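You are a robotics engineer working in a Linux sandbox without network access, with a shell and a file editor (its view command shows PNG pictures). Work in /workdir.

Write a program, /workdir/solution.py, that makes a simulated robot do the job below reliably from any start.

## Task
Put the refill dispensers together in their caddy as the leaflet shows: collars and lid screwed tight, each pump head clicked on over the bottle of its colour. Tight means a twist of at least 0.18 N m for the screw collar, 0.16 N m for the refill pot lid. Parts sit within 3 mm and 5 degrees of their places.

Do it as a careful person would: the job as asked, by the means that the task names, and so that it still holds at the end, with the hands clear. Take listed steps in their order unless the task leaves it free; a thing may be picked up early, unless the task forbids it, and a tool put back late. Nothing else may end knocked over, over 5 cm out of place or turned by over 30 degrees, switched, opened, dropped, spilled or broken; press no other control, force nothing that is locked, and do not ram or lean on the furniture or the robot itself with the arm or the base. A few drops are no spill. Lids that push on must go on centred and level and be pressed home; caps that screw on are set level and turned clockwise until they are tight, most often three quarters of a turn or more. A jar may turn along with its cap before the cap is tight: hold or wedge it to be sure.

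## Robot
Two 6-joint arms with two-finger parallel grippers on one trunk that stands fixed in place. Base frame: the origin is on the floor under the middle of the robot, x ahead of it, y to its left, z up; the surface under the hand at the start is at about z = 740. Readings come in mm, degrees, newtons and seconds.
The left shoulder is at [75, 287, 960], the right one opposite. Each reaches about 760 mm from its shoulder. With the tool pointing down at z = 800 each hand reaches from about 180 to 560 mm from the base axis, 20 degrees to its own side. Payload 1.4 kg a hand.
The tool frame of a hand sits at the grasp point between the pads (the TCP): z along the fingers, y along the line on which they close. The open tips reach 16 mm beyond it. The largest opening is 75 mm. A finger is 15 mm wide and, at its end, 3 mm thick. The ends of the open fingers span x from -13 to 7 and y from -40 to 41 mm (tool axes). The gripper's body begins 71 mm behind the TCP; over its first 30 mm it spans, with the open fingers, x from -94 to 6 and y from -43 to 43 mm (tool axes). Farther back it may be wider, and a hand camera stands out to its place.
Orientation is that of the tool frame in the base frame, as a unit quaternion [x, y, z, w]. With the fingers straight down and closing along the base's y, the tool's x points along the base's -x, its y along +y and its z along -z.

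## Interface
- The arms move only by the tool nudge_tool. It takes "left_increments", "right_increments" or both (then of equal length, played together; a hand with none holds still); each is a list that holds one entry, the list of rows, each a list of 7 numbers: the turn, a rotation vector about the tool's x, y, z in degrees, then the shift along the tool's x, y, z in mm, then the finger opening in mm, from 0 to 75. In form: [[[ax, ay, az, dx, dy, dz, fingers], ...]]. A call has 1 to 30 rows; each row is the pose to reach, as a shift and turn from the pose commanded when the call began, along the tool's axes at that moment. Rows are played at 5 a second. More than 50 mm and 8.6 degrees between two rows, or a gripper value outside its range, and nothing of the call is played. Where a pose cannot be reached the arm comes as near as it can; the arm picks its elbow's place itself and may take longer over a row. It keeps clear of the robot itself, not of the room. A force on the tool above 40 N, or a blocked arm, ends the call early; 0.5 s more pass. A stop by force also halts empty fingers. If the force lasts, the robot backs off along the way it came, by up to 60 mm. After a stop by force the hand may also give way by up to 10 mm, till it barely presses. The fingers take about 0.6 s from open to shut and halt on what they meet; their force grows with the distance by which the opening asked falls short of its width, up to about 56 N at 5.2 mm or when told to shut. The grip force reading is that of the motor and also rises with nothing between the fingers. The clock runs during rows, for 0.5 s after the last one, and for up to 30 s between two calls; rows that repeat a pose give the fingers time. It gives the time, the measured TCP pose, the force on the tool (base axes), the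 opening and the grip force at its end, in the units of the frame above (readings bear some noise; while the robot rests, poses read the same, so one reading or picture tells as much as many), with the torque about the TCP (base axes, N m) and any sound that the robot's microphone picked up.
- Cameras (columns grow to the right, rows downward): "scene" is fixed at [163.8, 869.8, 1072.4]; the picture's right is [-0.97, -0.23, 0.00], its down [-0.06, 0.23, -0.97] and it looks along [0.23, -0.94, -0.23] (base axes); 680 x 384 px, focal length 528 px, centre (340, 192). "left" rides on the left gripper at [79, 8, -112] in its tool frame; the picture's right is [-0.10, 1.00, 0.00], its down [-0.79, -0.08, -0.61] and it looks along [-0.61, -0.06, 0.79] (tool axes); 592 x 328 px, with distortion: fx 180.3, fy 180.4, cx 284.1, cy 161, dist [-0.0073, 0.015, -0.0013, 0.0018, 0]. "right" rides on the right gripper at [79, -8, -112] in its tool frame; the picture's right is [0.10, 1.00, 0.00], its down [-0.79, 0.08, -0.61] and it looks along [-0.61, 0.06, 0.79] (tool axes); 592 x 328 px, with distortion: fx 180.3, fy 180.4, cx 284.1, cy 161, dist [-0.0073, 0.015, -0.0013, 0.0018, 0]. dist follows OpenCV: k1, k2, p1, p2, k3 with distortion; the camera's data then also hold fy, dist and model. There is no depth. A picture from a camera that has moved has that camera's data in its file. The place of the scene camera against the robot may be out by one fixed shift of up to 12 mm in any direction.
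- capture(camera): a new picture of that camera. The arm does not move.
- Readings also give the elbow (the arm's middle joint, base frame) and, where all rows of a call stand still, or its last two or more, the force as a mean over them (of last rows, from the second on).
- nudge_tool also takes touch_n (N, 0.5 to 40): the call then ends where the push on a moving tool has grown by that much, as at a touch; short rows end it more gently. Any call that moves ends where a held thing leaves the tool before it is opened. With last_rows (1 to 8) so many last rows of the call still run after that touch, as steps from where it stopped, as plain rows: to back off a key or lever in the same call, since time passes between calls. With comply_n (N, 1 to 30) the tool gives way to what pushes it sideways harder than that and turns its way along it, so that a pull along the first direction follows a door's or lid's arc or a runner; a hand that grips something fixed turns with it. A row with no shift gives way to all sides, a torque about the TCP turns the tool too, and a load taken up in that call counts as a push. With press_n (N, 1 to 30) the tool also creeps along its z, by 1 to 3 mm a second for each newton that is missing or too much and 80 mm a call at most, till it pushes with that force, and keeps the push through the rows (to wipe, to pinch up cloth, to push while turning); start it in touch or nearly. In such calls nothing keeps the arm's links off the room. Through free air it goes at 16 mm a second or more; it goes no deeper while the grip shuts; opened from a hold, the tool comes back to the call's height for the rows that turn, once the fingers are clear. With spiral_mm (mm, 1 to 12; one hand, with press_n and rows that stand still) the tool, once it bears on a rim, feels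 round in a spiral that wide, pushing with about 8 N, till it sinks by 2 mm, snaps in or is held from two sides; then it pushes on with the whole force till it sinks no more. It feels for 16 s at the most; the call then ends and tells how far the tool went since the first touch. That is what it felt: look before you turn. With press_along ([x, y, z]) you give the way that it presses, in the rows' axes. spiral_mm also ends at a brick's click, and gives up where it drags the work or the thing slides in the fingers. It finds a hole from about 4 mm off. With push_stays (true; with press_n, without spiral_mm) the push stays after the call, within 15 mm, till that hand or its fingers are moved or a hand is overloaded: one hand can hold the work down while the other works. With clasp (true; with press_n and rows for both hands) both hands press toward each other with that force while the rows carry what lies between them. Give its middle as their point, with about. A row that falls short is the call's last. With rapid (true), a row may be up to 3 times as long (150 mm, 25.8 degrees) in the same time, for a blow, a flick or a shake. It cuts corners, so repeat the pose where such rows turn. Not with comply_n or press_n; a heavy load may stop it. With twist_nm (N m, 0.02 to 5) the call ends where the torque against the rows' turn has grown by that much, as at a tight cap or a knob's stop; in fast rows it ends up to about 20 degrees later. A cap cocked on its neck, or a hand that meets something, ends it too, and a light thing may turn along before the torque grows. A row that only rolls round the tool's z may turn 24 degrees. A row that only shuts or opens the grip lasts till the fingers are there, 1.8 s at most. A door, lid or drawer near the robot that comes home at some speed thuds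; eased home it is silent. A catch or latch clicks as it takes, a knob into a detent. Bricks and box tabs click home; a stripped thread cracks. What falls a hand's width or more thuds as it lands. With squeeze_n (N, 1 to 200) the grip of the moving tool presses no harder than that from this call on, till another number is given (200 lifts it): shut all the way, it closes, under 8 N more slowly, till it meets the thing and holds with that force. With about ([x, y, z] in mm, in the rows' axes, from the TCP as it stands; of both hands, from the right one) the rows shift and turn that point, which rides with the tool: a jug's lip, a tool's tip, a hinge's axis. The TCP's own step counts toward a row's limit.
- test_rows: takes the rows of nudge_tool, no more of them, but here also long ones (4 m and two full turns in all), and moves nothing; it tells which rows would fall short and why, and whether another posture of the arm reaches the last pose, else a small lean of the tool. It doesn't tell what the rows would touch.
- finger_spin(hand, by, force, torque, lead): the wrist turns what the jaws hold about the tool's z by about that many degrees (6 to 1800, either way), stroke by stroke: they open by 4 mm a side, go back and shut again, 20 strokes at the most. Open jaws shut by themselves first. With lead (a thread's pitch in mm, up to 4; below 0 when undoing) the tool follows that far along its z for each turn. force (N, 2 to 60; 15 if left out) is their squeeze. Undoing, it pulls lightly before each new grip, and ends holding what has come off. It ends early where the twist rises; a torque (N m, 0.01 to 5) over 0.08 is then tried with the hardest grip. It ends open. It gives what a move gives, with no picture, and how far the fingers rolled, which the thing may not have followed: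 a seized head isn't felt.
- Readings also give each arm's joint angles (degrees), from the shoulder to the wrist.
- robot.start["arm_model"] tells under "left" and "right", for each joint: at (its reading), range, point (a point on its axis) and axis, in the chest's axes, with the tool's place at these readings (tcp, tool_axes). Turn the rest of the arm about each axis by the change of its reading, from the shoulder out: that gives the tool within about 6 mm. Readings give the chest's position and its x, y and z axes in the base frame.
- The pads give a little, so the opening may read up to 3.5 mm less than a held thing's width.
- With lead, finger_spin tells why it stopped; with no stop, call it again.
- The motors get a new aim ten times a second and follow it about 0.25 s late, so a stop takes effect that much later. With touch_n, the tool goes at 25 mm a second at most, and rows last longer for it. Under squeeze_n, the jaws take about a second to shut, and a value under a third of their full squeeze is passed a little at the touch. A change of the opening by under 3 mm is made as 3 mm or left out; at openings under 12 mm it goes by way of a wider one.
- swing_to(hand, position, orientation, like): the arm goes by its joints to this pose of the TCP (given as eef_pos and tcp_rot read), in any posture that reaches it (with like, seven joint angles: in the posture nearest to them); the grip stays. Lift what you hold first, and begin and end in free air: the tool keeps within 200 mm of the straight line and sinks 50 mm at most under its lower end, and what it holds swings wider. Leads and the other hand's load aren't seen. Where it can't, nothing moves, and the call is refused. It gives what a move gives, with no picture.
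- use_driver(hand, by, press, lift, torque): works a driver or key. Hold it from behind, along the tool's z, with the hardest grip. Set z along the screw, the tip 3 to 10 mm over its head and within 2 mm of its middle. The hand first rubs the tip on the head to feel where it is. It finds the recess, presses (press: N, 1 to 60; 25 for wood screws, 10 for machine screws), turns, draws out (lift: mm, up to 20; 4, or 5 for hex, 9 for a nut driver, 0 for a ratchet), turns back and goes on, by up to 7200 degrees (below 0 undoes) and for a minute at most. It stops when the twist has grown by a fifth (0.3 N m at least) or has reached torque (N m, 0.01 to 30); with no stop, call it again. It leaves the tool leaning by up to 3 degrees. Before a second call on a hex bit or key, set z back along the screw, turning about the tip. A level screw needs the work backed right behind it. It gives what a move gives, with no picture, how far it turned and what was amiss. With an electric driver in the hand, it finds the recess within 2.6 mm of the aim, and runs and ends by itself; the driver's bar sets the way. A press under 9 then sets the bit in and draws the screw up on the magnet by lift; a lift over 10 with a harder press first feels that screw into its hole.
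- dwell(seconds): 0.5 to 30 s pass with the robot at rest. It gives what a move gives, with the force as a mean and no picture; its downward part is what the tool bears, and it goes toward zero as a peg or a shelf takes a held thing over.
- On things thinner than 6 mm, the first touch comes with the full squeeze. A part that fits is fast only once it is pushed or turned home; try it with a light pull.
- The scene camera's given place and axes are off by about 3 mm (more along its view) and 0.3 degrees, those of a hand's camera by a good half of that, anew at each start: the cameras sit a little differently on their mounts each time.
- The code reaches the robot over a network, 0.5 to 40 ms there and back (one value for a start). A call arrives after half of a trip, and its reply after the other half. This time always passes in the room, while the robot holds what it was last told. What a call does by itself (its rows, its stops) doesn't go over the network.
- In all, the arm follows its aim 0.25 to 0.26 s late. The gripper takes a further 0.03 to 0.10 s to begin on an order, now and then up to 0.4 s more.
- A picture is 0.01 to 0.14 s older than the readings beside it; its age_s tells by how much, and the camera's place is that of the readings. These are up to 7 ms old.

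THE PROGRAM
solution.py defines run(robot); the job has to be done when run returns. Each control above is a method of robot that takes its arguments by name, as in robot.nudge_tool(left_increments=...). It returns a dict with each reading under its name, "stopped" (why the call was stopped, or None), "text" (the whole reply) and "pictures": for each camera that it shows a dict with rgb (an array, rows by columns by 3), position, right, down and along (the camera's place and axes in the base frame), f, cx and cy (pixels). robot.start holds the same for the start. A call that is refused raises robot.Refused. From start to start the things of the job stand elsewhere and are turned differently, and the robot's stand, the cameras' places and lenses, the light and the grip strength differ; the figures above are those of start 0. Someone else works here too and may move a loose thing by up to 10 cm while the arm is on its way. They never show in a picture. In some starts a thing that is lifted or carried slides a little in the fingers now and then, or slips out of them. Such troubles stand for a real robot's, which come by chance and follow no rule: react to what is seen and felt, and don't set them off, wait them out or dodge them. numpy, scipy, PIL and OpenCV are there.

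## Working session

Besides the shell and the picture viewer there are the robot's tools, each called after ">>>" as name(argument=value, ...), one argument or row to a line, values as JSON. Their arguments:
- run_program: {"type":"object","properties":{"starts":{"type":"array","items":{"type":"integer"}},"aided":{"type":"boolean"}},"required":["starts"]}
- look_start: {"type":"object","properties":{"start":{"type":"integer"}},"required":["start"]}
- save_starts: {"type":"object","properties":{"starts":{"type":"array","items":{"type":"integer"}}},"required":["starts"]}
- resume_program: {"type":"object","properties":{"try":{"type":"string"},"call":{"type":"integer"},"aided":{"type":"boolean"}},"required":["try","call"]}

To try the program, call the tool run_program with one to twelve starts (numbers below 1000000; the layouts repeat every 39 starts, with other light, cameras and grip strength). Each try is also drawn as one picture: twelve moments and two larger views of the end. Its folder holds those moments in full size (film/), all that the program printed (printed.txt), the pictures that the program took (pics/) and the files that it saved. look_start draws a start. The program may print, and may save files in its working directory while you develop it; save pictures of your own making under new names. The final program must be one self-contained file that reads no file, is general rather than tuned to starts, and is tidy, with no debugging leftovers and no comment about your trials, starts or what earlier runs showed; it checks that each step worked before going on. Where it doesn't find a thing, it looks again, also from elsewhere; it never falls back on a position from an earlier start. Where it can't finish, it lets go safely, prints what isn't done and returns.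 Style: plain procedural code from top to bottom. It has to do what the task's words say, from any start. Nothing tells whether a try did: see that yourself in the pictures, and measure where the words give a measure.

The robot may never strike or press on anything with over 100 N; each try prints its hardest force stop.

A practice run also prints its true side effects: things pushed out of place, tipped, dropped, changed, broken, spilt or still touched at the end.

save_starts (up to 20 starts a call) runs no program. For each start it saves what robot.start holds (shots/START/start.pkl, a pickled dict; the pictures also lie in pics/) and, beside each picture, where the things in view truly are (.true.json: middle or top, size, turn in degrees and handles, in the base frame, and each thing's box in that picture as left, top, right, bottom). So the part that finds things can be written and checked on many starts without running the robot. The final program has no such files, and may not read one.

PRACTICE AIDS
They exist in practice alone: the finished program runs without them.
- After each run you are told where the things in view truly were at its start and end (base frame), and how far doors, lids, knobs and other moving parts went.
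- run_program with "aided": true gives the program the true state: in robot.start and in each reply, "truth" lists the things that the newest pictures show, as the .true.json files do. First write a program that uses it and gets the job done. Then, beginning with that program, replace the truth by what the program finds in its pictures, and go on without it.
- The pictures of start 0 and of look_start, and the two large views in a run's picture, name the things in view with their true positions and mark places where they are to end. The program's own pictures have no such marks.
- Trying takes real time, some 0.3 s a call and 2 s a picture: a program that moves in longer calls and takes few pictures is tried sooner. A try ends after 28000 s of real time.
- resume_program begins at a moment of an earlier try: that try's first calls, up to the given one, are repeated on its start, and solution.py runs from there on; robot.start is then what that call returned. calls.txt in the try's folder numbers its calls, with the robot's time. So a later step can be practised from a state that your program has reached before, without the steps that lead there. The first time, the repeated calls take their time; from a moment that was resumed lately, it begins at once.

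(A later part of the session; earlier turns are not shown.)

```bash
cd /workdir; cat src/10_geometry.py src/20_shapes.py
```

```text
"""Puts the refill dispensers together in their caddy.

Lengths are in mm and angles in degrees; poses are 4 x 4 matrices in the base frame.
"""
import functools
import itertools
from types import SimpleNamespace

import cv2
import numpy as np
from scipy.linalg import block_diag
from scipy.spatial.transform import Rotation

TABLE = 740.0
UP = np.array([0.0, 0.0, 1.0])
SIDE = {"left": 1.0, "right": -1.0}
JOINT_RANGE = np.array([[-148, 173], [-88, 118], [29, 175], [-88, 88], [2, 178], [-118, 118]], float)
TOOL_DOWN = np.diag([-1.0, 1.0, -1.0])
BACKLASH = np.array([0.12, 0.0, 0.0, 0.0, 0.05, 0.0])
FRICTION = np.array([0.14, 0.35, 0.17, 0.22, 0.22, 0.18])  # degrees by which a moving joint trails
STIFFNESS = np.array([1.35, 1.35, 1.35, 0.175, 0.175, 0.175])  # N m a degree
WRIST_TO_TCP = np.array([-44.0, 0.0, -166.3])

S = SimpleNamespace()  # the robot, its readings and calibration, and what is known of the things


class Mishap(Exception):
    """A step has not gone as planned."""


def note(*words):
    pass


# ---------------------------------------------------------------- geometry and kinematics

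def rot_x(a):
    c, s = np.cos(np.radians(a)), np.sin(np.radians(a))
    return np.array([[1, 0, 0], [0, c, -s], [0, s, c]])


def rot_y(a):
    c, s = np.cos(np.radians(a)), np.sin(np.radians(a))
    return np.array([[c, 0, s], [0, 1, 0], [-s, 0, c]])


def rot_z(a):
    c, s = np.cos(np.radians(a)), np.sin(np.radians(a))
    return np.array([[c, -s, 0], [s, c, 0], [0, 0, 1]])


def rot(vector):
    return cv2.Rodrigues(np.radians(np.asarray(vector, float)))[0]


def rot_vector(R):
    return Rotation.from_matrix(R).as_rotvec(degrees=True)


def pose(position, R=np.eye(3)):
    T = np.eye(4)
    T[:3, :3], T[:3, 3] = R, position
    return T


def inverse(T):
    return pose(-T[:3, 3] @ T[:3, :3], T[:3, :3].T)


def apply(T, points):
    return np.asarray(points, float) @ T[:3, :3].T + T[:3, 3]


def moved(T, step):
    """T shifted by step[:3] and turned about its own origin by step[3:], along the outer axes."""
    return pose(T[:3, 3] + step[:3], rot(step[3:]) @ T[:3, :3])


def difference(A, B):
    """The step that takes B to A."""
    return np.r_[A[:3, 3] - B[:3, 3], rot_vector(A[:3, :3] @ B[:3, :3].T)]


def raised(T, height):
    return pose(T[:3, 3] + UP * height, T[:3, :3])


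def turned(T, centre, vector):
    R = rot(vector)
    return pose(centre + R @ (T[:3, 3] - centre), R @ T[:3, :3])


def unit(v):
    return v / np.maximum(np.linalg.norm(v, axis=-1, keepdims=True), 1e-9)


def wrap(angle, period=360.0):
    return (angle + period / 2) % period - period / 2


def bearing(v):
    return np.degrees(np.arctan2(v[1], v[0]))


def heading(angle):
    return rot_z(angle)[:, 0]


def tilt_of(T):
    return np.degrees(np.arccos(np.clip(T[2, 2], -1, 1)))


def tool_axes(yaw, pitch=0.0, roll=0.0):
    """Fingers down with the camera behind them as seen along yaw; pitch swings them forward."""
    return rot_z(yaw) @ rot_y(-pitch) @ rot_x(roll) @ TOOL_DOWN


def shoulder(hand):
    return np.array([60.0, 300.0 * SIDE[hand], 960.0])


def arm_chain(hand, q):
    """The tool's pose, and a point on each joint's axis with the direction of that axis."""
    s = SIDE[hand]
    R1 = rot_z(-s * q[0])
    R2 = R1 @ rot_y(q[1])
    R3 = R2 @ rot_y(q[2] - 90)
    R4 = R3 @ rot_y(q[3] - 90)
    R5 = R4 @ rot_x(s * (q[4] - 90))
    R6 = R5 @ rot_z(s * q[5])
    points = np.cumsum([shoulder(hand), R1 @ [20, 0, 0], R2 @ [0, 0, 264], R3 @ [245, 0, 60],
                        R4 @ [0, 0, -74], [0, 0, 0]], axis=0)
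    axes = np.array([-s * UP, R1[:, 1], R1[:, 1], R1[:, 1], s * R4[:, 0], s * R5[:, 2]])
    return pose(points[5] + R6 @ WRIST_TO_TCP, R6 @ TOOL_DOWN), points, axes


def forward(hand, q):
    return arm_chain(hand, q)[0]


def jacobian(hand, q, point=None):
    """The step of the tool, or of a point that rides with it, for one degree of each joint."""
    T, points, axes = arm_chain(hand, q)
    lever = (T[:3, 3] if point is None else point) - points
    return np.vstack([np.radians(np.cross(axes, lever)).T, axes.T])


def joints_for(hand, T):
    """The joint angles for a tool pose, or None where it is too far away."""
    s = SIDE[hand]
    R6 = T[:3, :3] @ TOOL_DOWN
    wrist = T[:3, 3] - R6 @ WRIST_TO_TCP - shoulder(hand)
    azimuth = bearing(wrist)
    M = rot_z(-azimuth) @ R6
    pitch = np.arctan2(M[0, 2], M[2, 2])
    x = np.hypot(wrist[0], wrist[1]) - 20 + 74 * np.sin(pitch)
    z = wrist[2] + 74 * np.cos(pitch)
    upper, fore = 264.0, np.hypot(245, 60)
    cosine = (x * x + z * z - upper ** 2 - fore ** 2) / (2 * upper * fore)
    if abs(cosine) > 1:
        return None
    bend = np.arccos(cosine)
    lift = np.arctan2(x, z) - np.arctan2(fore * np.sin(bend), upper + fore * cosine)
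    elbow = bend + np.arctan2(60, 245)
    q = np.degrees([0, lift, elbow, pitch - lift - elbow + np.pi,
                    np.pi / 2 - s * np.arcsin(np.clip(M[1, 2], -1, 1)), s * np.arctan2(M[1, 0], M[1, 1])])
    q[0] = -s * azimuth
    return q


def sag(q):
    """How far the wrist gives way under the hand's weight."""
    return np.array([0, 0, 0, np.sin(np.radians(q[1:4].sum())), 0.35 * np.cos(np.radians(q[4])), 0])


def tool_at(hand, q):
    """Where the tool truly is at these joint readings."""
    return S.stand[hand] @ forward(hand, q + sag(q) + S.zero[hand]) @ S.flange[hand]


def joints_at(hand, T):
    """The joint readings at which the tool truly is at this pose, or None."""
    q = joints_for(hand, inverse(S.stand[hand]) @ T @ inverse(S.flange[hand]))
    return None if q is None else q - S.zero[hand] - sag(q - S.zero[hand])


def joint_room(q):
    """How many degrees the joint nearest to its end has left."""
    return -90.0 if q is None else min((q - JOINT_RANGE[:, 0]).min(), (JOINT_RANGE[:, 1] - q).min())


# ---------------------------------------------------------------- shapes

def box(x, y, z0, z1, cx=0.0, cy=0.0):
    return False, np.array([cx - x, cy - y, z0], float), np.array([cx + x, cy + y, z1], float)


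def drum(radius, z0, z1):
    return True, np.array([-radius, -radius, z0], float), np.array([radius, radius, z1], float)


JARS = ("bottle", "pot")
POCKETS = (-93.0, -31.0, 31.0, 93.0)
POCKET_HALF = 20.55
POCKET_FLOOR = 8.0
CADDY_TOP = 30.0
BOARD_TOP = 8.0
BOARD_RIM = 11.0
RACK_Y = 65.0
RACK_HOLES = (-70.0, 0.0, 70.0)

# Each thing's origin is the middle of its foot. The caddy's logo and a head's nozzle face -y.
SOLIDS = {
    "caddy": [box(128, 38, 0, CADDY_TOP)],
    "bottle": [box(20, 20, 0, 80), drum(11.2, 80, 94)],
    "pot": [box(20, 20, 0, 45), drum(18, 45, 56)],
    "lid": [drum(21.7, 0, 16)],
    "collar": [drum(15, 0, 17)],
    "head": [drum(9, 0, 18), box(3, 9, 11.5, 16, cy=-17)],
    "insert": [drum(2, 0, 62), drum(6.5, 62, 80), drum(11.2, 80, 82.3), drum(6, 82.3, 97), drum(3, 97, 108.8)],
    "tray": [box(110, 100, 0, 8)],
    "board": [box(115, 110, 0, 8)],
    "rack": [box(100, 15, 84, 90), box(3, 15, 0, 84, cx=-97), box(3, 15, 0, 84, cx=97)],
    "leaflet": [box(212, 100, low, low + 60, cy=100 + 0.35 * low) for low in range(0, 300, 60)],
    "wall": [box(600, 50, 0, 600, cy=50)],
    "cloth": [drum(30, 0, 60)],
    "shelf": [box(172, 440, 810, 897)],
}


@functools.lru_cache(None)
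def extent(kind):
    """The middle and half size of the box round a kind of thing."""
    low, high = (pick([solid[i] for solid in SOLIDS[kind]], 0) for pick, i in ((np.min, 1), (np.max, 2)))
    return (low + high) / 2, (high - low) / 2


def edge_rows(points, along, first, second, radius, crease):
    """Edge samples: core point, direction, the two faces' normals, rounding, and whether the fold shows."""
    count = len(points)
    columns = [np.broadcast_to(v, (count, 3)) for v in (points, along, first, second)]
    return np.c_[np.hstack(columns), np.full(count, radius), np.full(count, crease)]


def spaced(a, b, gap):
    a, b = np.array(a, float), np.array(b, float)
    count = max(int(np.linalg.norm(b - a) / gap), 2)
    return a + np.linspace(0.1, 0.9, count)[:, None] * (b - a), unit(b - a)


def ring(radius, z, gap, face=1, wall=1, rounding=0.0, crease=True):
    """A round rim between a face that looks up or down and a wall that looks out or in."""
    out = np.array([heading(a) for a in np.linspace(0, 360, int(2 * np.pi * radius / gap), endpoint=False)])
    core = (radius - wall * rounding) * out + (z - face * rounding) * UP
    return edge_rows(core, np.cross(UP, out), face * UP, wall * out, rounding, crease)


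def flanks(radius, z0, z1, gap):
    points, along = spaced((0, 0, z0), (0, 0, z1), gap)
    return np.vstack([edge_rows(points, along, 0.0, 0.0, side * radius, False) for side in (-1, 1)])


def frame(x, y, z, gap, cx=0.0, cy=0.0, face=1, wall=1, rounding=0.0, crease=True):
    """A square rim, as ring gives a round one."""
    rows = []
    for turn, reach, half in ((0, x, y), (90, y, x), (180, x, y), (270, y, x)):
        out, across = heading(turn), heading(turn + 90) * (half - rounding)
        middle = [cx, cy, z - face * rounding] + out * (reach - wall * rounding)
        rows.append(edge_rows(*spaced(middle - across, middle + across, gap), face * UP, wall * out, rounding, crease))
    return np.vstack(rows)


def posts(x, y, z0, z1, gap, rounding=0.0):
    """The four upright edges of a box."""
    rows = []
    for first, second in itertools.product(map(heading, (0, 180)), map(heading, (90, 270))):
        corner = (x - rounding) * first + (y - rounding) * second
        rows.append(edge_rows(*spaced(corner + UP * z0, corner + UP * z1, gap), first, second, rounding, False))
    return np.vstack(rows)


def jar(shoulder_z, top, neck, mouth, label, foot=1.8, rounding=5):
    rows = [frame(20, 20, shoulder_z, 4, rounding=rounding, crease=False),
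            frame(20, 20, foot, 3, face=-1, rounding=rounding, crease=False), posts(20, 20, foot, shoulder_z, 4, rounding),
            ring(neck, top, 3, crease=False), ring(mouth, top, 2.5, wall=-1), flanks(neck, shoulder_z + 1, top - 1, 3)]
    half, low, high = label
    for turn in range(0, 360, 90):
        out, across = heading(turn), heading(turn + 90)
        corners = [20 * out + a * across + z * UP for a, z in ((-half, low), (half, low), (half, high), (-half, high))]
        rows += [edge_rows(*spaced(corners[i - 1], corners[i], 3.5), out, out, 0.0, True) for i in range(4)]
    return np.vstack(rows)


def cap(radius, top, rounding, bore, gap):
    return np.vstack([ring(radius, top, gap, rounding=rounding, crease=False), flanks(radius, 1, top - 1, gap),
                      ring(radius, 0, gap, face=-1, crease=False), ring(bore, 0, 0.6 * gap, face=-1, wall=-1)])


EDGES = {
    "caddy": np.vstack([frame(POCKET_HALF, POCKET_HALF, CADDY_TOP, 6, cx, wall=-1) for cx in POCKETS]
                       + [frame(128, 38, CADDY_TOP, 9)]),
    "tray": frame(110, 100, BOARD_TOP, 12, crease=False),
    "board": frame(115, 110, BOARD_TOP, 12, crease=False),
    "rack": np.vstack([frame(100, 15, 90, 5), posts(100, 15, 8, 86, 8)]),
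    "bottle": jar(79, 94, 11.1, 7.7, (15.45, 40.1, 62.1)),
    "pot": jar(45.3, 56, 17.8, 14.25, (15.5, 24.5, 41)),
    "lid": cap(21.7, 16, 0.5, 18.7, 3),
    "collar": np.vstack([cap(15, 17, 0.3, 12, 2.5), ring(6.25, 17, 1.5, wall=-1)]),
    "head": np.vstack([cap(9, 18, 2.5, 3.2, 1.8), frame(3, 8.5, 11.5, 1.6, cy=-17.5, face=-1, crease=False),
                       frame(3, 8.5, 16, 1.6, cy=-17.5, crease=False)]),
    "insert": np.vstack([flanks(2, 0, 58, 7), flanks(6.5, 62, 80, 3), flanks(5.9, 82, 97, 2.5), flanks(2.9, 97, 108.8, 2.5),
                         ring(2, 0, 0.5, face=-1, crease=False), ring(6.5, 62, 1.5, face=-1, rounding=1, crease=False),
                         ring(11.25, 81.3, 2.5, face=-1, crease=False), ring(11.25, 82.3, 2.5, crease=False),
                         ring(5.9, 97, 2, crease=False), ring(2.9, 108.8, 1.5, rounding=0.5, crease=False)]),
}
# By what share blur and shine may make a thing look larger or smaller than it is.
SWELL = {"bottle": 0.015, "pot": 0.015, "lid": 0.02, "collar": 0.03, "head": 0.04, "insert": 0.02, "caddy": 0.002, "rack": 0.002}


def outline(kind, eye):
    """Points and directions of the edges that a thing shows to an eye, all in the thing's frame."""
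    core, along, first, second, rest = np.split(EDGES[kind], [3, 6, 9, 12], axis=1)
    ray = unit(eye - core)
    facing = np.array([(first * ray).sum(1), (second * ray).sum(1)])
    aside, middle = unit(np.cross(along, ray)), first + second
    aside *= np.where((aside * middle).sum(1) < 0, -1, 1)[:, None]
    both = facing.min(0) > 0.12
    points = core + rest[:, :1] * np.where(both[:, None], unit(middle), aside)
    shown = np.where(both, rest[:, 1] > 0, (facing.max(0) > 0.12) | ~middle.any(1))
    return points, along, shown & ~is_hidden(eye, points, kind, -1.5)


def seat_pose(pocket, height):
    """The pose, in the caddy's frame, of a part that sits at a height in a pocket."""
    return pose([POCKETS[pocket], 0, POCKET_FLOOR + height])


def is_hidden(eye, points, kind, grow):
    """Which points a thing, grown by a margin, hides from the eye; all in the thing's frame."""
    ray = points - eye
    ray = np.where(np.abs(ray) < 1e-9, 1e-9, ray)
    hidden = np.zeros(len(points), bool)
    for is_round, low, high in SOLIDS[kind]:
        t0, t1 = (low - grow - eye) / ray, (high + grow - eye) / ray
        near, far = np.minimum(t0, t1).max(1), np.maximum(t0, t1).min(1)
        if is_round:
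            a, b = (ray[:, :2] ** 2).sum(1), ray[:, :2] @ eye[:2]
            root = np.sqrt(np.maximum(b * b - a * (eye[:2] @ eye[:2] - (high[0] + grow) ** 2), 0))
            near, far = np.maximum(near, (-b - root) / a), np.minimum(far, (-b + root) / a)
        hidden |= (near < far) & (near < 1) & (far > 0)
    return hidden


def finger_corners(side, opening):
    """Two convex pieces of a finger in the tool frame: its tip and its root."""
    def level(z, front, thick):
        return [(x, side * (opening / 2 + t), z) for x, t in ((7, 0), (7, thick), (front, 0), (front, 3))]
    return (np.array(level(16, -6, 3) + level(-20, -42, 11)),
            np.array(level(-20, -42, 11) + level(-48, -74, 19) + level(-62, -94, 24) + level(-70, -94, 24)))
```

```bash
cd /workdir; cat src/30_vision.py src/35_colours.py src/40_motion.py
```

```text
# ---------------------------------------------------------------- pictures

def mount_of(hand):
    s = SIDE[hand]
    right, along = unit(np.array([-0.0975 * s, 0.9952, 0])), unit(np.array([-0.6094, -0.0599 * s, 0.7906]))
    down = unit(np.cross(along, right))
    return pose([79.0, 7.7 * s, -112.3], np.c_[np.cross(down, along), down, along])


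MOUNT = {hand: mount_of(hand) for hand in SIDE}


def camera_pose(view):
    return tool_at(view.hand, view.q) @ MOUNT[view.hand]


def project(lens, camera, points):
    """The pixels of points for a camera at that pose; what lies behind it lands outside the picture."""
    local = (points - camera[:3, 3]) @ camera[:3, :3]
    depth = np.maximum(local[..., 2], 1.0)
    x, y = local[..., 0] / depth, local[..., 1] / depth
    r2 = np.minimum(x * x + y * y, 5.0)
    k1, k2, p1, p2 = lens["dist"][:4]
    gain = 1 + r2 * (k1 + k2 * r2)
    u = x * gain + 2 * p1 * x * y + p2 * (r2 + 2 * x * x)
    v = y * gain + 2 * p2 * x * y + p1 * (r2 + 2 * y * y)
    return np.stack([lens["f"] * u + lens["cx"], lens["fy"] * v + lens["cy"]], -1) - 0.5


def free_of_gripper(hand, lens, opening):
    """The part of a hand's picture that its own gripper leaves free."""
    mask = np.full(lens["rgb"].shape[:2], 255, np.uint8)
    s, half = SIDE[hand], opening / 2
    pieces = [*finger_corners(1, opening), *finger_corners(-1, opening),
              np.array(list(itertools.product((-90, 4), (-44, 44), (-72, -100)))),
              np.array(list(itertools.product((-75, -14), (-32, 32), (-100, -150)))),
              np.array(list(itertools.product((-26, 5), (s * (half - 31), s * (half + 20)), (-59, -72))))]
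    for corners in pieces:
        pixels = project(lens, MOUNT[hand], corners)
        cv2.fillConvexPoly(mask, cv2.convexHull(np.round(pixels).astype(np.int32)), 0)
    return mask


def make_view(hand, lens, q, opening):
    bare = free_of_gripper(hand, lens, opening)
    view = SimpleNamespace(hand=hand, lens=lens, q=q, image=lens["rgb"].astype(np.float32), masks=None, vivid=None,
                           bare=bare, free=cv2.erode(bare, np.ones((7, 7), np.uint8), borderValue=0))
    view.camera = camera_pose(view)
    return view


def vivid(view):
    """The picture with colour and shade stressed, in which a coloured thing stands out even in shadow."""
    if view.vivid is None:
        light = np.log(view.image + 30)
        shade = light.mean(2, keepdims=True)
        view.vivid = np.dstack([190 * (light - shade), 110 * shade])
    return view.vivid


def sample(image, pixels, method=cv2.INTER_LINEAR):
    grid = pixels.astype(np.float32).reshape(-1, pixels.shape[-2], 2)
    values = cv2.remap(image, grid, None, method)
    return values.reshape(pixels.shape[:-1] + image.shape[2:])


def top_view(view, z, xs, ys):
    """The picture laid on a level plane, rows along x and columns along y, and where it is valid."""
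    grid = np.stack(np.broadcast_arrays(xs[:, None], ys[None, :], float(z)), -1)
    pixels = project(view.lens, view.camera, grid)
    steep = unit(view.camera[:3, 3] - grid)[..., 2] > 0.3
    return sample(view.image, pixels), (sample(view.free, pixels) == 255) & steep


def visible_edges(view, thing, T, others):
    """Edge samples of a thing at pose T that the view shows: local points, pixels and normals.

    The caddy is seen together with the jars in it.
    """
    eye = apply(inverse(T), view.camera[:3, 3])
    riders = [other for other in others if other.seat and thing.kind == "caddy"]
    blinds = [(other, inverse(seat_pose(*other.seat)) if other in riders else inverse(other.T) @ T) for other in others]
    bodies = [(thing, np.eye(4))] + [(jar, seat_pose(*jar.seat)) for jar in riders if jar.kind in JARS]
    edges = []
    for body, place in bodies:
        points, directions, shown = outline(body.kind, apply(inverse(place), eye))
        points = apply(place, points)
        for other, into in blinds + [(thing, np.eye(4))]:
            if other is not body:
                shown &= ~is_hidden(apply(into, eye), apply(into, points), other.kind, 1.5)
        edges.append(np.c_[points, directions][shown])
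    local, directions = np.split(np.vstack(edges), 2, axis=1)
    pixels = project(view.lens, view.camera, apply(T, local))
    along = unit(project(view.lens, view.camera, apply(T, local + directions)) - pixels)
    mask = view.bare if thing.kind == "head" else view.free
    seen = sample(mask, pixels) == 255 if len(local) else np.zeros(0, bool)
    return local[seen], pixels[seen], np.c_[-along[seen, 1], along[seen, 0]]


def nearest_edges(image, pixels, normals, reach):
    """How far along each normal the picture has an edge, and how strong it is."""
    steps = np.arange(-reach - 1, reach + 1.01, 0.5)
    across = pixels[:, None] + steps[None, :, None] * normals[:, None]
    along = np.c_[normals[:, 1], -normals[:, 0]][:, None]
    profile = sum(sample(image, across + k * along, cv2.INTER_CUBIC) for k in (-1, 0, 1)) / 3
    slope = np.linalg.norm(profile[:, 3:] - profile[:, :-3], axis=2)
    places = (steps[3:] + steps[:-3]) / 2
    is_peak = (slope[:, 1:-1] >= slope[:, :-2]) & (slope[:, 1:-1] > slope[:, 2:])
    merit = is_peak * np.sqrt(slope[:, 1:-1]) * np.exp(-0.5 * (places[1:-1] / (0.8 * reach)) ** 2)
    row, k = np.arange(len(pixels)), merit.argmax(1) + 1
    a, b, c = slope[row, k - 1], slope[row, k], slope[row, k + 1]
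    offset = places[k] + 0.5 * np.clip(0.5 * (a - c) / np.minimum(a - 2 * b + c, -1e-6), -0.5, 0.5)
    return offset, b * (merit.max(1) > 0)


def fit_edges(thing, T, views, spread, reaches=(3, 2, 2), others=(), swell=1e-4, about=None):
    """Moves pose T till the thing's edges lie on those of the views.

    spread limits the shifts and turns, which are those of the frame named about where there is one;
    swell limits the share by which blur may make the thing look larger or smaller.
    """
    prior, middle, size, freedoms = T, extent(thing.kind)[0], 0.0, np.eye(7)
    if about is not None:
        freedoms = block_diag(about[:3, :3], about[:3, :3], 1)
        freedoms[:3, 3:6] = np.radians(np.cross(about[:3, :3].T, (T - about)[:3, 3])).T
    stiffness = np.linalg.inv(freedoms @ np.diag(np.r_[spread, swell] ** 2) @ freedoms.T)
    for reach in reaches:
        slopes, misses, weights = [np.zeros((0, 7))], [np.zeros(0)], [np.zeros(0)]
        for view in views:
            points, pixels, normals = visible_edges(view, thing, T, others)
            if len(points):
                points = points + size * (points - middle)
                pixels = project(view.lens, view.camera, apply(T, points))
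                offset, strength = nearest_edges(vivid(view) if thing.kind == "head" else view.image, pixels, normals, reach)
                nudged = [apply(moved(T, 0.01 * e), points) for e in np.eye(6)] + [apply(T, points + 0.01 * (points - middle))]
                slopes.append(100 * ((project(view.lens, view.camera, np.array(nudged)) - pixels) * normals).sum(2).T)
                misses.append(offset)
                weights.append(np.clip(strength / 22, 0, 1) ** 2)
        A, miss, weight = np.vstack(slopes), np.concatenate(misses), np.concatenate(weights)
        step, pull = np.zeros(7), stiffness @ np.r_[difference(prior, T), -size]
        for scale in (reach / 2, reach / 3, reach / 5, reach / 5):
            w = weight / (1 + ((miss - A @ step) / scale) ** 2) / 0.5 ** 2
            information = A.T @ (A * w[:, None])
            step = np.linalg.solve(information + stiffness, A.T @ (w * miss) + pull)
        T, size = moved(T, step[:6]), size + step[6]
    agree = (np.abs(miss - A @ step) < 0.8) * np.sqrt(weight)
    return SimpleNamespace(T=T, size=size, information=information[:6, :6], count=len(miss),
                           match=agree.sum() / max(len(miss), 1))


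def caddy_guesses(view):
    """Level poses at which the view shows something like the row of dark pockets, best first."""
    step = 2.5
    xs, ys = np.arange(130, 720, step), np.arange(-400, 480, step)
    image, valid = top_view(view, TABLE + CADDY_TOP, xs, ys)
    wooden = cv2.blur((image[..., 0] > 1.2 * image[..., 2]).astype(np.float32), (3, 3)) > 0.8
    light = cv2.GaussianBlur(np.log(image.mean(2) + 8), (0, 0), 1.0)
    slope = np.stack(np.gradient(light), -1)
    slope *= (cv2.erode((valid & wooden).astype(np.uint8), np.ones((3, 3), np.uint8))
              / (np.linalg.norm(slope, axis=2) + 0.06))[..., None]
    rims = np.vstack([frame(POCKET_HALF, POCKET_HALF, 0, 2.5, cx) for cx in POCKETS])
    guesses = []
    for yaw in range(0, 180, 4):
        R = rot_z(yaw)
        cells = np.round(rims[:, :3] @ R.T / step).astype(int) + 48
        outward = rims[:, 9:12] @ R.T
        score = 0
        for axis in range(2):
            kernel = np.zeros((97, 97), np.float32)
            np.add.at(kernel, (cells[:, 0], cells[:, 1]), outward[:, axis] / len(rims))
            score = score + cv2.filter2D(slope[..., axis], -1, kernel, borderType=cv2.BORDER_CONSTANT)
        for _ in range(3):
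            i, j = np.unravel_index(score.argmax(), score.shape)
            guesses.append((score[i, j], pose([xs[i], ys[j], TABLE], R)))
            score[max(i - 10, 0):i + 11, max(j - 10, 0):j + 11] = 0
    guesses.sort(key=lambda guess: -guess[0])
    return guesses[:6]


# ---------------------------------------------------------------- colours

def tints(image):
    """Red against green, blue against green, and brightness, on a logarithmic scale."""
    light = np.log(image + 4.0)
    return np.stack([light[..., 0] - light[..., 1], light[..., 2] - light[..., 1], light[..., 1]], -1)


def learn_wood(views):
    """Notes the tint of the table in each camera; all colours are told against it."""
    for hand in SIDE:
        tops = [top_view(view, TABLE, np.arange(260, 560, 8.0), np.arange(-450, 450, 8.0)) for view in views if view.hand == hand]
        pixels = tints(np.vstack([image[valid] for image, valid in tops]))
        warmth = pixels[:, 0] - pixels[:, 1]
        S.wood[hand] = np.median(pixels[np.abs(warmth - np.percentile(warmth, 60)) < 0.15], 0)


def colours(view):
    """A mask of the picture for each colour."""
    if view.masks is None:
        red, blue, light = np.moveaxis(tints(cv2.GaussianBlur(view.image, (0, 0), 0.7)) - S.wood[view.hand], -1, 0)
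        neutral = (np.abs(red + 0.16) < 0.11) & (np.abs(blue - 0.31) < 0.14)
        masks = {"green": (red < -0.26) & (blue < 0.24) & (red + 0.4 * blue < -0.22),
                 "blue": (blue - red > 0.68) & (red < -0.24) & (blue > 0.36),
                 "pink": (red > 0.04) & (blue > 0.2),
                 "gold": (red > -0.24) & ((blue < -0.26) | (red + 0.3 * blue < -0.065) & (blue < 0.02 + 0.14 * (light > 0.3))),
                 "wood": (np.abs(red) < 0.12) & (np.abs(blue + 0.03) < 0.21),
                 "grey": neutral & (light < -0.15), "white": neutral & (light >= -0.15)}
        masks["gold"] = cv2.morphologyEx(masks["gold"].astype(np.uint8), cv2.MORPH_OPEN, np.ones((3, 3), np.uint8)) > 0
        view.masks = {name: mask & (light > -2.3) & (view.free > 0) for name, mask in masks.items()}
    return view.masks
# ---------------------------------------------------------------- moving

def read_pose(reply, hand):
    return pose(reply[hand + "_eef_pos"], Rotation.from_quat(reply[hand + "_tcp_rot"]).as_matrix())


def take(reply):
    """Keeps a reply's readings, and follows on which side of its backlash each joint lies."""
    S.reading = reply
    for hand in SIDE:
        q = np.delete(reply[hand + "_joint angles"], 2)
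        J = jacobian(hand, q)
        weighted = J.T * [0.15, 0.15, 0.15, 0.6, 0.6, 0.6]
        q = q + np.linalg.solve(weighted @ J + np.eye(6), weighted @ difference(read_pose(reply, hand), forward(hand, q)))
        S.slack[hand] = np.clip(S.slack[hand] - (q - S.q.get(hand, q)), -BACKLASH, BACKLASH)
        S.q[hand] = q
    return reply


def call(control, **arguments):
    try:
        return take(getattr(S.robot, control)(**arguments))
    except S.robot.Refused as refusal:
        raise Mishap(f"the robot has refused: {refusal}") from None


def tool(hand):
    return tool_at(hand, S.q[hand] + S.slack[hand])


def aim(hand):
    return tool_at(hand, S.aim[hand])


def width(hand):
    return S.reading[hand + "_width"]


def filled(hand, joints, shift=46.0, turn=8.2):
    """The joints from the aim on, with rows put in where a step is longer than this."""
    rows = [S.aim[hand]]
    for q in joints:
        step = difference(forward(hand, q), forward(hand, rows[-1]))
        count = int(max(np.linalg.norm(step[:3]) / shift, np.linalg.norm(step[3:]) / turn)) + 1
        rows += list(np.linspace(rows[-1], q, count + 1)[1:])
    return rows[1:]


def aim_here(hand):
    """Sets the robot's command, which is not known exactly after a call that ended early, to where the arm is."""
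    S.aim[hand] = S.q[hand]
    T = forward(hand, S.aim[hand])
    call("swing_to", hand=hand, position=T[:3, 3].tolist(), orientation=Rotation.from_matrix(T[:3, :3]).as_quat().tolist(),
         like=S.reading[hand + "_joint angles"])
    note("  aim here", difference(forward(hand, S.q[hand]), T), width(hand))


def play(hand, joints, opening=None, wait=0, **options):
    """Runs the arm through a list of joint readings; tells whether a twist that was asked for stopped it.

    The fingers go to their opening after so many rows as wait says.
    """
    joints, before = filled(hand, joints), S.opening[hand]
    S.opening[hand] = before if opening is None else float(opening)
    openings = [before] * wait + [S.opening[hand]] * len(joints)
    for first in range(0, len(joints), 30):
        back = inverse(forward(hand, S.aim[hand]))
        steps = [back @ forward(hand, q) for q in joints[first:first + 30]]
        rows = [[*rot_vector(D[:3, :3]).tolist(), *D[:3, 3].tolist(), fingers] for D, fingers in zip(steps, openings[first:])]
        reply = call("nudge_tool", **{hand + "_increments": [rows]}, **options)
        S.aim[hand] = joints[first:first + 30][-1]
        if reply["stopped"] or "out of reach" in reply["text"]:
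            aim_here(hand)
            if not reply["stopped"]:
                raise Mishap("the arm has fallen short")
        if S.holding[hand] and width(hand) < 3:
            raise Mishap("it has slipped out of the fingers")
        if reply["stopped"] and "twist_nm" not in options:
            raise Mishap("the arm has been stopped")
        if reply["stopped"]:
            return True
    return False


def check_way(hand):
    """Makes sure that the hand, which should have moved through free air, is not held up."""
    lag = difference(forward(hand, S.q[hand]), forward(hand, S.aim[hand] - S.load[hand]))[:3]
    if np.linalg.norm(lag) > 10 and np.linalg.norm(S.reading[hand + "_wrist_force"]) > 7.5:
        raise Mishap("something is in the way")


def eased(count):
    """Shares of a way that begins and ends gently."""
    t = np.arange(1, count + 1) / count
    return t - 0.7 * np.sin(2 * np.pi * t) / (2 * np.pi)


def straight(hand, A, B, pace=30.0):
    """The joints along a straight way at up to pace mm a row, or None where it leaves the reach."""
    step = difference(B, A)
    count = int(np.ceil(1.7 * max(np.linalg.norm(step[:3]) / pace, np.linalg.norm(step[3:]) / 7.0, 0.1)))
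    joints = [joints_at(hand, moved(A, share * step)) for share in eased(count)]
    return joints if min(map(joint_room, joints)) > np.clip(joint_room(joints_at(hand, A)) - 0.5, -1.8, 0) else None


def sweep(hand, a, b):
    """The joints from a to b, each turning evenly."""
    poses = [forward(hand, a + share * (b - a)) for share in np.linspace(0, 1, 7)]
    steps = np.array([difference(B, A) for A, B in zip(poses, poses[1:])])
    rows = max(np.linalg.norm(steps[:, :3], axis=1).max() / 44, np.linalg.norm(steps[:, 3:], axis=1).max() / 8, 0.1)
    return [a + share * (b - a) for share in eased(int(np.ceil(1.7 * 6 * rows)))]


def go(hand, T, opening=None, pace=30.0, **options):
    joints = straight(hand, aim(hand), T, pace)
    if joints is None:
        raise Mishap("a pose is out of reach")
    return play(hand, joints + joints[-1:], opening, **options)


def set_fingers(hand, opening, **options):
    return play(hand, [S.aim[hand]] * 2, opening, **options)


def look(hand):
    lens = S.robot.capture(camera=hand)["pictures"][hand]
    for holder, thing in S.holding.items():
        if thing is not None:
            thing.T = tool(holder) @ thing.held
    return make_view(hand, lens, S.q[hand] + S.slack[hand], width(hand))


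def begin(robot):
    S.robot, S.q, S.wood, S.things, S.working, S.front_known = robot, {}, {}, [], None, False
    S.slack = {hand: np.zeros(6) for hand in SIDE}
    S.load = {hand: np.zeros(6) for hand in SIDE}
    S.zero = {hand: np.zeros(6) for hand in SIDE}
    S.stand = {hand: np.eye(4) for hand in SIDE}
    S.flange = {hand: np.eye(4) for hand in SIDE}
    S.holding = {hand: None for hand in SIDE}
    take(robot.start)
    S.aim = dict(S.q)
    S.opening = {hand: 75.0 for hand in SIDE}


def lead_for(hand, q, force, point):
    """By how many degrees the aim has to lead the soft joints for a force at a point of the tool."""
    J = jacobian(hand, q + S.zero[hand], apply(forward(hand, q + S.zero[hand]), point))
    return np.degrees(J[:3].T @ force) / 1000 / STIFFNESS


def creep(hand, T, pace=4.0, bias=0.0):
    """A slow straight move from where the tool is, with friction and load made up for."""
    way = straight(hand, tool(hand), T, pace)
    if way is None:
        raise Mishap("a pose is out of reach")
    extra = (FRICTION + BACKLASH) * np.tanh((way[-1] - S.q[hand] - S.slack[hand]) / 0.12) + S.load[hand] + bias
    play(hand, [q + extra for q in way + way[-1:]])
    check_way(hand)


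def settle(hand, T, tolerance=0.7, point=np.zeros(3), tries=7):
    """Creeps till a point that rides with the tool lies where pose T puts it, asking less with each try; gives the miss."""
    bias, before = np.zeros(6), 0.0
    for attempt in range(tries + 1):
        miss = np.linalg.norm((apply(tool(hand), point) - apply(T, point)) * [1, 1, 0.5])
        if miss < tolerance + 0.3 * max(attempt - 2, 0) or attempt == tries or attempt > 3 and min(miss, before) > 3:
            return miss
        creep(hand, T, bias=bias)
        bias, before = np.clip(bias + 0.6 * (joints_at(hand, T) - S.q[hand] - S.slack[hand]), -0.5, 0.5), miss


def shift(hand, vector, pace=30.0, **options):
    """Moves the aim, and with it the tool, by a vector."""
    T = aim(hand)
    return go(hand, pose(T[:3, 3] + vector, T[:3, :3]), pace=pace, **options)
```

```bash
cd /workdir; cat src/50_calibration.py src/55_finding.py
```

```text
# ---------------------------------------------------------------- calibration

def polar_pose(hand, azimuth, radius, z, pitch=0.0, yaw=0.0):
    """A tool pose given about the hand's own shoulder, with angles counted outward."""
    azimuth, yaw = SIDE[hand] * azimuth, SIDE[hand] * yaw
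    place = shoulder(hand) + radius * heading(azimuth)
    return pose([place[0], place[1], z], tool_axes(azimuth + yaw, pitch))


def swing(hand, T, opening=None):
    joints = sweep(hand, S.aim[hand], joints_at(hand, T))
    return play(hand, joints + joints[-1:] * 2, opening)


def parking_pose(hand):
    """Up and aside; what the hand holds stays level."""
    pitch = 0 if S.holding[hand] is None else max(-np.degrees(np.arcsin(aim(hand)[2, 0])), 0)
    return polar_pose(hand, 10, 250 + 3 * pitch, 970, pitch)


def park(hand):
    swing(hand, parking_pose(hand))


def vantage(hand, target, distance, yaw=0.0, pitch=0.0, roll=0.0, lowest=900.0):
    """A pose in reach from which the hand's camera shows the target clear of the fingers."""
    outward = bearing(target - shoulder(hand))
    R = tool_axes(outward + yaw, pitch, roll)
    place = target - R @ (MOUNT[hand][:3, 3] + distance * np.array([-0.33, 0.0, 0.94]))
    place[2] = max(place[2], lowest)
    for back in sorted(range(-200, 300, 10), key=abs):
        T = pose(place - back * heading(outward), R)
        if joint_room(joints_at(hand, T)) > 5 and T[0, 3] > 215:
            return T
    return None


def sight_caddy(view, guesses):
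    """The caddy as one view shows it, starting from these poses, or None."""
    caddy = SimpleNamespace(kind="caddy")
    spread = [20, 20, 15, 4, 4, 6]
    fits = [fit_edges(caddy, T, [view], spread, (6, 4, 3, 2, 2)) for T in guesses]
    best = max(fits, key=lambda fit: fit.match * (fit.count > 70))
    fits = [best] + [fit_edges(caddy, best.T @ pose([shift, 0, 0]), [view], spread, (4, 3, 2, 2)) for shift in (-62, 62)]
    best = max(fits, key=lambda fit: fit.match * (fit.count > 70))
    best.view, best.camera = view, view.camera
    return best if best.match > 0.8 and best.count > 70 else None


def set_errors(x):
    """Sets the arms' model from a list of errors: the trunk's, then each arm's seat, joints and camera."""
    chest = pose([0, 0, 960])
    trunk = chest @ moved(np.eye(4), x[:6]) @ inverse(chest)
    for hand, (seat, zero, mount) in zip(SIDE, x[6:42].reshape(2, 3, 6)):
        S.stand[hand] = trunk @ moved(pose(shoulder(hand)), seat) @ pose(-shoulder(hand))
        S.zero[hand] = zero
        S.flange[hand] = moved(MOUNT[hand], mount) @ inverse(MOUNT[hand])


def calibrate(sightings):
    """Fits the arms' errors so that all sightings show one caddy that stands level on the table."""
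    first = sightings[0].T
    level = pose([first[0, 3], first[1, 3], TABLE], rot_z(bearing(first[:, 0])))
    arm = [2, 2, 2, 0.3, 0.3, 0.01] + [1.2, 1.2, 1.2, 2.5, 2.5, 3] + [1, 1, 1, 0.15, 0.15, 0.15]
    stiffness = 1 / np.array([8, 6, 4, 0.5, 1.0, 0.8] + arm + arm + [100, 100, 30]) ** 2
    noise = np.diag([0.4, 0.4, 0.3, 0.06, 0.06, 0.06]) ** 2
    scales = [np.linalg.cholesky(np.linalg.inv(np.linalg.inv(s.information) + noise)).T for s in sightings]
    seen = [s.T if s.T[:3, 0] @ level[:3, 0] > 0 else s.T @ pose([0, 0, 0], rot_z(180)) for s in sightings]

    def misses(x):
        set_errors(x)
        caddy = moved(level, np.array([x[42], x[43], 0, 0, 0, x[44]]))
        return np.concatenate([scale @ difference(s.camera @ inverse(camera_pose(s.view)) @ caddy, T)
                               for s, scale, T in zip(sightings, scales, seen)])

    x = np.zeros(len(stiffness))
    for scale in (100, 30, 10, 5, 3, 2, 2):
        miss = misses(x)
        if scale > 4:
            J = np.array([misses(x + 0.001 * e) - miss for e in np.eye(len(x))]).T / 0.001
        weight = np.repeat(1 / (1 + (miss.reshape(-1, 6) ** 2).mean(1) / scale ** 2), 6)
        x -= np.linalg.solve(J.T @ (J * weight[:, None]) + np.diag(stiffness), J.T @ (weight * miss) + stiffness * x)
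    miss = misses(x).reshape(-1, 6)
    S.errors = x
    return moved(level, np.array([x[42], x[43], 0, 0, 0, x[44]])), np.sqrt((miss ** 2).mean(1))


def survey(hand):
    """Pictures of the hand's half of the table."""
    views = []
    for azimuth, radius, pitch in ((25, 300, 10), (15, 440, 20), (-12, 450, 20), (-15, 330, 15), (-42, 340, 15),
                                   (-40, 250, 0), (0, 230, 0)):
        swing(hand, polar_pose(hand, azimuth + (0, -8, 8)[S.attempt % 3], radius, 960, pitch))
        views.append(look(hand))
    return views


def study_caddy(hand, T):
    """Sightings of the caddy from postures that differ in every joint."""
    views, sightings = [], []
    for distance, yaw, pitch, roll in ((250, 0, 10, 0), (240, -60, 5, 20), (270, -25, 30, -20),
                                       (300, 0, 40, 0), (270, 25, 30, 20), (240, 60, 5, -20)):
        spot = vantage(hand, T[:3, 3] + UP * CADDY_TOP, distance, yaw, pitch, roll, lowest=920)
        if spot is not None:
            swing(hand, spot)
            views.append(look(hand))
            sighting = sight_caddy(views[-1], [T] + [guess for _, guess in caddy_guesses(views[-1])[:2]])
            sightings += [sighting] if sighting else []
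    return views, sightings


def learn_the_arms():
    """Looks over the table and calibrates both arms on the caddy; gives the views and the caddy's pose."""
    views = []
    set_errors(np.zeros(42))
    for hand in SIDE:
        park(hand)
    for hand in SIDE:
        views += survey(hand)
        park(hand)
    sightings = [sight_caddy(view, [guess for _, guess in caddy_guesses(view)[:3]]) for view in views]
    sightings = sorted(filter(None, sightings), key=lambda s: -s.match * min(s.count, 150))
    if not sightings:
        raise Mishap("the caddy is not to be seen")
    for hand in SIDE:
        T, _ = calibrate(sightings)
        more_views, more_sightings = study_caddy(hand, T)
        views, sightings = views + more_views, sightings + more_sightings
        park(hand)
    T, misses = calibrate(sightings)
    note("calibration", [s.view.hand[0] for s in sightings], misses)
    agreeing = [sighting.view.hand for sighting, miss in zip(sightings, misses) if miss < 3]
    if min(map(agreeing.count, SIDE)) < 4 or len(agreeing) < 0.75 * len(sightings):
        raise Mishap("the pictures of the caddy do not agree")
    for view in views:
        view.camera = camera_pose(view)
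    return views, T
# ---------------------------------------------------------------- finding things

CELL = 3.0
XS, YS = np.arange(130, 740, CELL), np.arange(-690, 690, CELL)
NUMBERS = itertools.count()
LYING = rot_x(90)
# The ways in which a kind of thing can rest, as turns from upright.
RESTS = {"bottle": [np.eye(3), LYING], "pot": [np.eye(3), LYING, rot_x(180)],
         "lid": [np.eye(3), rot_x(180)], "collar": [np.eye(3), LYING, rot_x(180)],
         "head": [np.eye(3), rot_x(180), LYING @ rot_z(76.5), LYING @ rot_z(-76.5)], "insert": [rot_x(83.5)],
         "caddy": [np.eye(3)]}
UPRIGHT = {"bottle": 0.15, "pot": 0.2, "lid": 0.08, "collar": 0.08, "head": 0.04, "insert": 0.0}  # how much likelier that is


def new_thing(kind, T=None, colour=None):
    thing = SimpleNamespace(number=next(NUMBERS), kind=kind, T=T, colour=colour, held=None, match=1.0, seat=None, failed=[])
    S.things.append(thing)
    return thing


def things_of(*kinds):
    return [thing for thing in S.things if thing.kind in kinds and thing.T is not None]


@functools.lru_cache(None)
def hulls(kind):
    """The corners of each convex piece of a thing."""
    return [np.array([high[0] * heading(a) + z * UP for a in range(0, 360, 30) for z in (low[2], high[2])] if is_round
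                     else list(itertools.product(*zip(low, high)))) for is_round, low, high in SOLIDS[kind]]


def silhouette(view, kind, T, corner=(0, 0), size=None):
    """The pixels that a thing at pose T covers, in the whole picture or in a window of it."""
    mask = np.zeros(size or view.free.shape, np.uint8)
    for points in hulls(kind):
        points = apply(T, points)
        if ((points - view.camera[:3, 3]) @ view.camera[:3, 2]).min() > 5:
            pixels = np.clip(project(view.lens, view.camera, points) - corner, -2000, 2000)
            cv2.fillConvexPoly(mask, cv2.convexHull(np.round(8 * pixels).astype(np.int32)), 1, shift=3)
    return mask


def unexplained(view, thing):
    """The part of a picture in which neither the gripper nor another known thing shows."""
    covered = sum(silhouette(view, other.kind, other.T) for other in things_of("rack", *RESTS) if other is not thing)
    return (view.free > 0) & (cv2.dilate(covered, np.ones((3, 3), np.uint8)) == 0)


def share_maps(views, names, z, masks=None):
    """For each colour and each cell of a level plane, the share of the views that show the colour there."""
    grid = np.stack(np.broadcast_arrays(XS[:, None], YS[None, :], float(z)), -1)
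    total = np.zeros(grid.shape[:2] + (len(names) + 1,))
    for view, mask in zip(views, masks or [view.free > 0 for view in views]):
        layers = np.dstack([mask & colours(view)[name] for name in names] + [mask]).astype(np.float32)
        ray = view.camera[:3, 3] - grid
        steepness = np.maximum(ray[..., 2], 0) / np.linalg.norm(ray, axis=2)
        total += sample(layers, project(view.lens, view.camera, grid)) * (steepness ** 3 * (steepness > 0.25))[..., None]
    return np.moveaxis(total[..., :-1] / (total[..., -1:] + 0.01), -1, 0).astype(np.float32)


def best_patch(layers, yaws, allowed):
    """The level pose at which rectangles, each (map, x from, x to, y from, y to, weight), hold the most."""
    best, reach = (-np.inf, None), 80
    offsets = np.stack(np.meshgrid(*[CELL * np.arange(-reach, reach + 1)] * 2, indexing="ij"), -1)
    for yaw in yaws:
        x, y = np.moveaxis(offsets @ rot_z(yaw)[:2, :2], -1, 0)
        score = 0
        for image, x0, x1, y0, y1, weight in layers:
            inside = np.clip(np.minimum.reduce([x - x0, x1 - x, y - y0, y1 - y]) / CELL + 0.5, 0, 1)
            score = score + cv2.filter2D(image, -1, (weight * inside).astype(np.float32), borderType=cv2.BORDER_CONSTANT)
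        i, j = np.unravel_index(np.where(allowed, score, -np.inf).argmax(), score.shape)
        if score[i, j] > best[0]:
            best = score[i, j], pose([XS[i], YS[j], TABLE], rot_z(yaw))
    return best[1]


def find_furniture(views):
    """Finds the boards, the rack, the leaflet, the walls, the cloth and the table's front edge."""
    wood, grey, white = share_maps(views, ("wood", "grey", "white"), TABLE + 4)
    x, y = np.meshgrid(XS, YS, indexing="ij")
    new_thing("shelf", np.eye(4))
    for kind, side in (("tray", y > 0), ("board", y < 0)):
        a, b = extent(kind)[1][:2]
        layers = [(grey - wood, -a, a, -b, b, 1), (wood, -a - 20, a + 20, -b - 20, b + 20, 1), (wood, -a, a, -b, b, -1)]
        board = new_thing(kind, best_patch(layers, range(-120, -59, 2), side))
        board.T = fit_edges(board, board.T, views, [4, 4, 0.1, 0.01, 0.01, 2], (4, 3, 2, 2)).T
    new_thing("rack", board.T @ pose([0, RACK_Y, BOARD_TOP]))
    layers = [(white - wood, -210, 210, 0, 25, 1), (wood - white, -235, 235, -25, 0, 1),
              (wood - white, -250, -215, 0, 25, 1), (wood - white, 215, 250, 0, 25, 1)]
    new_thing("leaflet", best_patch(layers, range(-110, -69, 2), x > 450))
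    pink = share_maps(views, ("pink",), TABLE + 25)[0]
    cloth = cv2.erode((pink > 0.7).astype(np.uint8), cv2.getStructuringElement(cv2.MORPH_ELLIPSE, (21, 21)))
    rim = cloth > cv2.erode(cloth, np.ones((3, 3), np.uint8))
    for place in np.c_[x[rim], y[rim]]:
        if all(np.linalg.norm(place - other.T[:2, 3]) > 35 for other in things_of("cloth")):
            new_thing("cloth", pose([*place, TABLE]))
    middle = (XS > board.T[0, 3] - 150) & (XS < board.T[0, 3] + 100)
    walled = ((grey + white)[middle] > 0.5).mean(0) > 0.6
    for turn, side, near in ((0, 1, things_of("tray")[0]), (180, -1, board)):
        beyond = side * YS[walled & (side * (YS - near.T[1, 3]) > 150)]
        new_thing("wall", pose([400, side * (beyond.min(initial=700) - 8), TABLE], rot_z(turn)))
    front = XS[(wood[:, np.abs(YS) < 300] > 0.7).mean(1) > 0.6].min()
    patches = cv2.connectedComponents((pink > 0.5).astype(np.uint8))[1]
    S.table = (x > front) & ~np.isin(patches, patches[cloth > 0])


def ground_at(points, margin=0.0):
    """The height of the table or a board under points, or that of a board's rim where it is within the margin."""
    inside = np.max([(extent(board.kind)[1][:2] - np.abs(apply(inverse(board.T), points)[..., :2])).min(-1)
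                     for board in things_of("tray", "board")], 0)
    return TABLE + np.where(np.abs(inside - 2) < margin, BOARD_RIM, BOARD_TOP * (inside > 0))


def middle_of(kind):
    return UP * extent(kind)[0][2]


def centre(thing):
    return apply(thing.T, middle_of(thing.kind))


def resting(kind, R, place):
    """The pose of a thing, turned by R, that rests with its middle over a place."""
    lowest = (np.vstack(hulls(kind)) @ R[2]).min()
    return pose([*(place[:2] - R[:2] @ middle_of(kind)), ground_at([*place[:2], TABLE]) - lowest], R)


def likeness(thing, T, windows):
    """How well a thing at pose T matches a patch of its colour in the windows, from 0 to 1; each may be a little off."""
    both = either = 0.0
    for w in windows:
        shape = silhouette(w.view, thing.kind, T, w.corner, w.open.shape)
        inside, around = (cv2.matchTemplate(w.padded, mask.astype(np.float32), cv2.TM_CCORR)
                          for mask in (shape, cv2.dilate(shape, w.margin) - shape))
        shown = np.count_nonzero(shape & w.open)
        best = (w.discount * inside / (shown + around + 1)).argmax()
        both += w.weight * min(inside.flat[best], shown) * w.discount.flat[best]
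        either += w.weight * (shown + around.flat[best])
    return both / max(either, 1e-9)


def windows_round(thing, point, views, masks):
    """The best few views of a point, each cut down to what lies near it."""
    windows, radius = [], np.linalg.norm(np.vstack(hulls(thing.kind)) - middle_of(thing.kind), axis=1).max() + 7
    cross = np.vstack([np.eye(3), -np.eye(3)])
    for view, mask in zip(views, masks):
        ray = point - view.camera[:3, 3]
        distance, squareness = np.linalg.norm(ray), unit(ray) @ view.camera[:3, 2] * -unit(ray)[2]
        around = project(view.lens, view.camera, point + radius * cross @ view.camera[:3, :3].T)
        low, high = np.clip([around.min(0), around.max(0) + 1], 0, mask.shape[::-1]).astype(int)
        core = sample(mask.astype(np.float32), project(view.lens, view.camera, point + 0.35 * radius * cross)).mean()
        if core > 0.6 and squareness > 0.25 and (high - low).min() > 4:
            cut = np.s_[low[1]:high[1], low[0]:high[0]]
            colour = (colours(view)[thing.colour] & mask)[cut].astype(np.uint8)
            gap = int((3600 if thing.kind in JARS else 400) / distance) // 2 * 2 + 1
            colour = cv2.morphologyEx(np.pad(colour, gap), cv2.MORPH_CLOSE, np.ones((gap, gap), np.uint8))[gap:-gap, gap:-gap] & mask[cut]
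            shifts = np.arange(-3, 4) * distance / view.lens["f"]
            windows.append(SimpleNamespace(view=view, corner=low, open=mask[cut], padded=np.pad(colour, 3).astype(np.float32),
                                           margin=np.ones((int(1000 / distance) * 2 + 3,) * 2, np.uint8), rank=distance / (core ** 2 * squareness),
                                           discount=1 - 0.004 * np.add.outer(shifts ** 2, shifts ** 2),
                                           weight=(core * squareness) ** 2 / np.prod(np.ptp(around, axis=0)) / distance))
    return sorted(windows, key=lambda w: w.rank)[:4]


def climb(thing, R, place, windows):
    """Shifts and turns a resting thing for as long as it covers its colour better."""
    x = np.array([place[0], place[1], 0.0])
    best = likeness(thing, resting(thing.kind, R, x), windows)
    for size in (5, 2.5, 1.2):
        for step in size * np.vstack([np.diag([1, 1, 3]), np.diag([-1, -1, -3])]):
            for _ in range(4):
                score = likeness(thing, resting(thing.kind, rot_z((x + step)[2]) @ R, x + step), windows)
                if score <= best:
                    break
                x, best = x + step, score
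    return best, resting(thing.kind, rot_z(x[2]) @ R, x)


def spots_for(thing, views, masks):
    """The places where the views show a patch of the thing's colour and about its size."""
    size, points = min(extent(thing.kind)[1][0], 16) / CELL, []
    taken = [other for other in things_of("leaflet", "wall", "cloth", *RESTS) if other is not thing]
    for z in TABLE + np.array({"bottle": (70, 25), "pot": (50, 25)}.get(thing.kind, (13,))):
        share = share_maps(views, (thing.colour,), z, masks)[0]
        score = cv2.GaussianBlur(share, (0, 0), 0.6 * size) - cv2.GaussianBlur(share, (0, 0), 2.5 * size)
        peaks = np.argwhere(S.table & (score > 0.08) & (score == cv2.dilate(score, np.ones((11, 11), np.uint8))))
        spots = [np.array([XS[i], YS[j], TABLE + 4 + middle_of(thing.kind)[2]]) for i, j in sorted(peaks, key=lambda p: -score[tuple(p)])]
        points += [spot for spot in spots if all(gap_to(other, np.r_[spot, 0][None]) > 3 for other in taken)
                   and all(np.linalg.norm(spot - point) > 8 for point in points)][:5]
    return points


def edge_match(thing, T, views):
    """The pose near T that the views bear out by their edges, each on its own, and how well they do."""
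    others = [other for other in things_of("rack", *RESTS) if other is not thing]
    fits = [fit_edges(thing, T, [view], [3, 3, 0.3, 0.1, 0.1, 8], (4, 3, 2, 2), others, SWELL[thing.kind]) for view in views]
    step = np.median([difference(fit.T, T) for fit in fits], 0) * [1, 1, 0, 0, 0, 1]
    return sum(fit.match * fit.count for fit in fits) / (sum(fit.count for fit in fits) + 5), moved(T, step)


def shows_socket(T, views):
    """Whether the upper end of a head that stands at pose T has the dark hole in it."""
    top, circle = apply(T, middle_of("head")) + 9 * UP, np.array([heading(angle) for angle in range(0, 360, 30)])
    lights = [[sample(view.image, project(view.lens, view.camera, top + radius * circle)).sum(1) for radius in (1.5, 6)] for view in views]
    return np.median([np.percentile(inner, 25) / (np.median(outer) + 1) for inner, outer in lights]) < 0.55


def find(thing, views, near=None):
    """Looks for a thing that rests on the table or a board, and notes its pose; tells whether it is there."""
    masks, found, checked = [unexplained(view, thing) for view in views], [], []
    for point in spots_for(thing, views, masks):
        windows = windows_round(thing, point, views, masks)
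        for rest in RESTS[thing.kind] if windows and (near is None or np.linalg.norm((point - near)[:2]) < 25) else ():
            turns = sorted((rot_z(yaw) @ rest for yaw in range(0, 360, 20)),
                           key=lambda R: -likeness(thing, resting(thing.kind, R, point), windows))
            found.append((*climb(thing, turns[0], point, windows), windows))
    for score, T, windows in sorted(found, key=lambda item: -item[0])[:5]:
        for yaw in range(-45, 45, 15) if thing.kind in JARS else (0,):
            best_views = [w.view for w in windows[:3]]
            match, fitted = edge_match(thing, turned(T, apply(T, middle_of(thing.kind)), yaw * UP), best_views)
            if thing.kind != "head" or abs(T[2, 2]) < 0.9 or shows_socket(fitted, best_views) == (T[2, 2] < 0):
                checked.append((score + match + UPRIGHT[thing.kind] * (T[2, 2] > 0.9), score, match, fitted))
    checked.sort(key=lambda item: -item[0])
    note("  find", thing.kind, thing.colour, [(round(float(m), 2), round(float(s), 2), T[:2, 3].round().tolist(), round(tilt_of(T))) for t, s, m, T in checked[:5]])
    if not checked or checked[0][0] < 1.1 or checked[0][2] < 0.42:
        return False
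    thing.score, _, _, thing.T = checked[0]
    thing.seat = None
    return True
```

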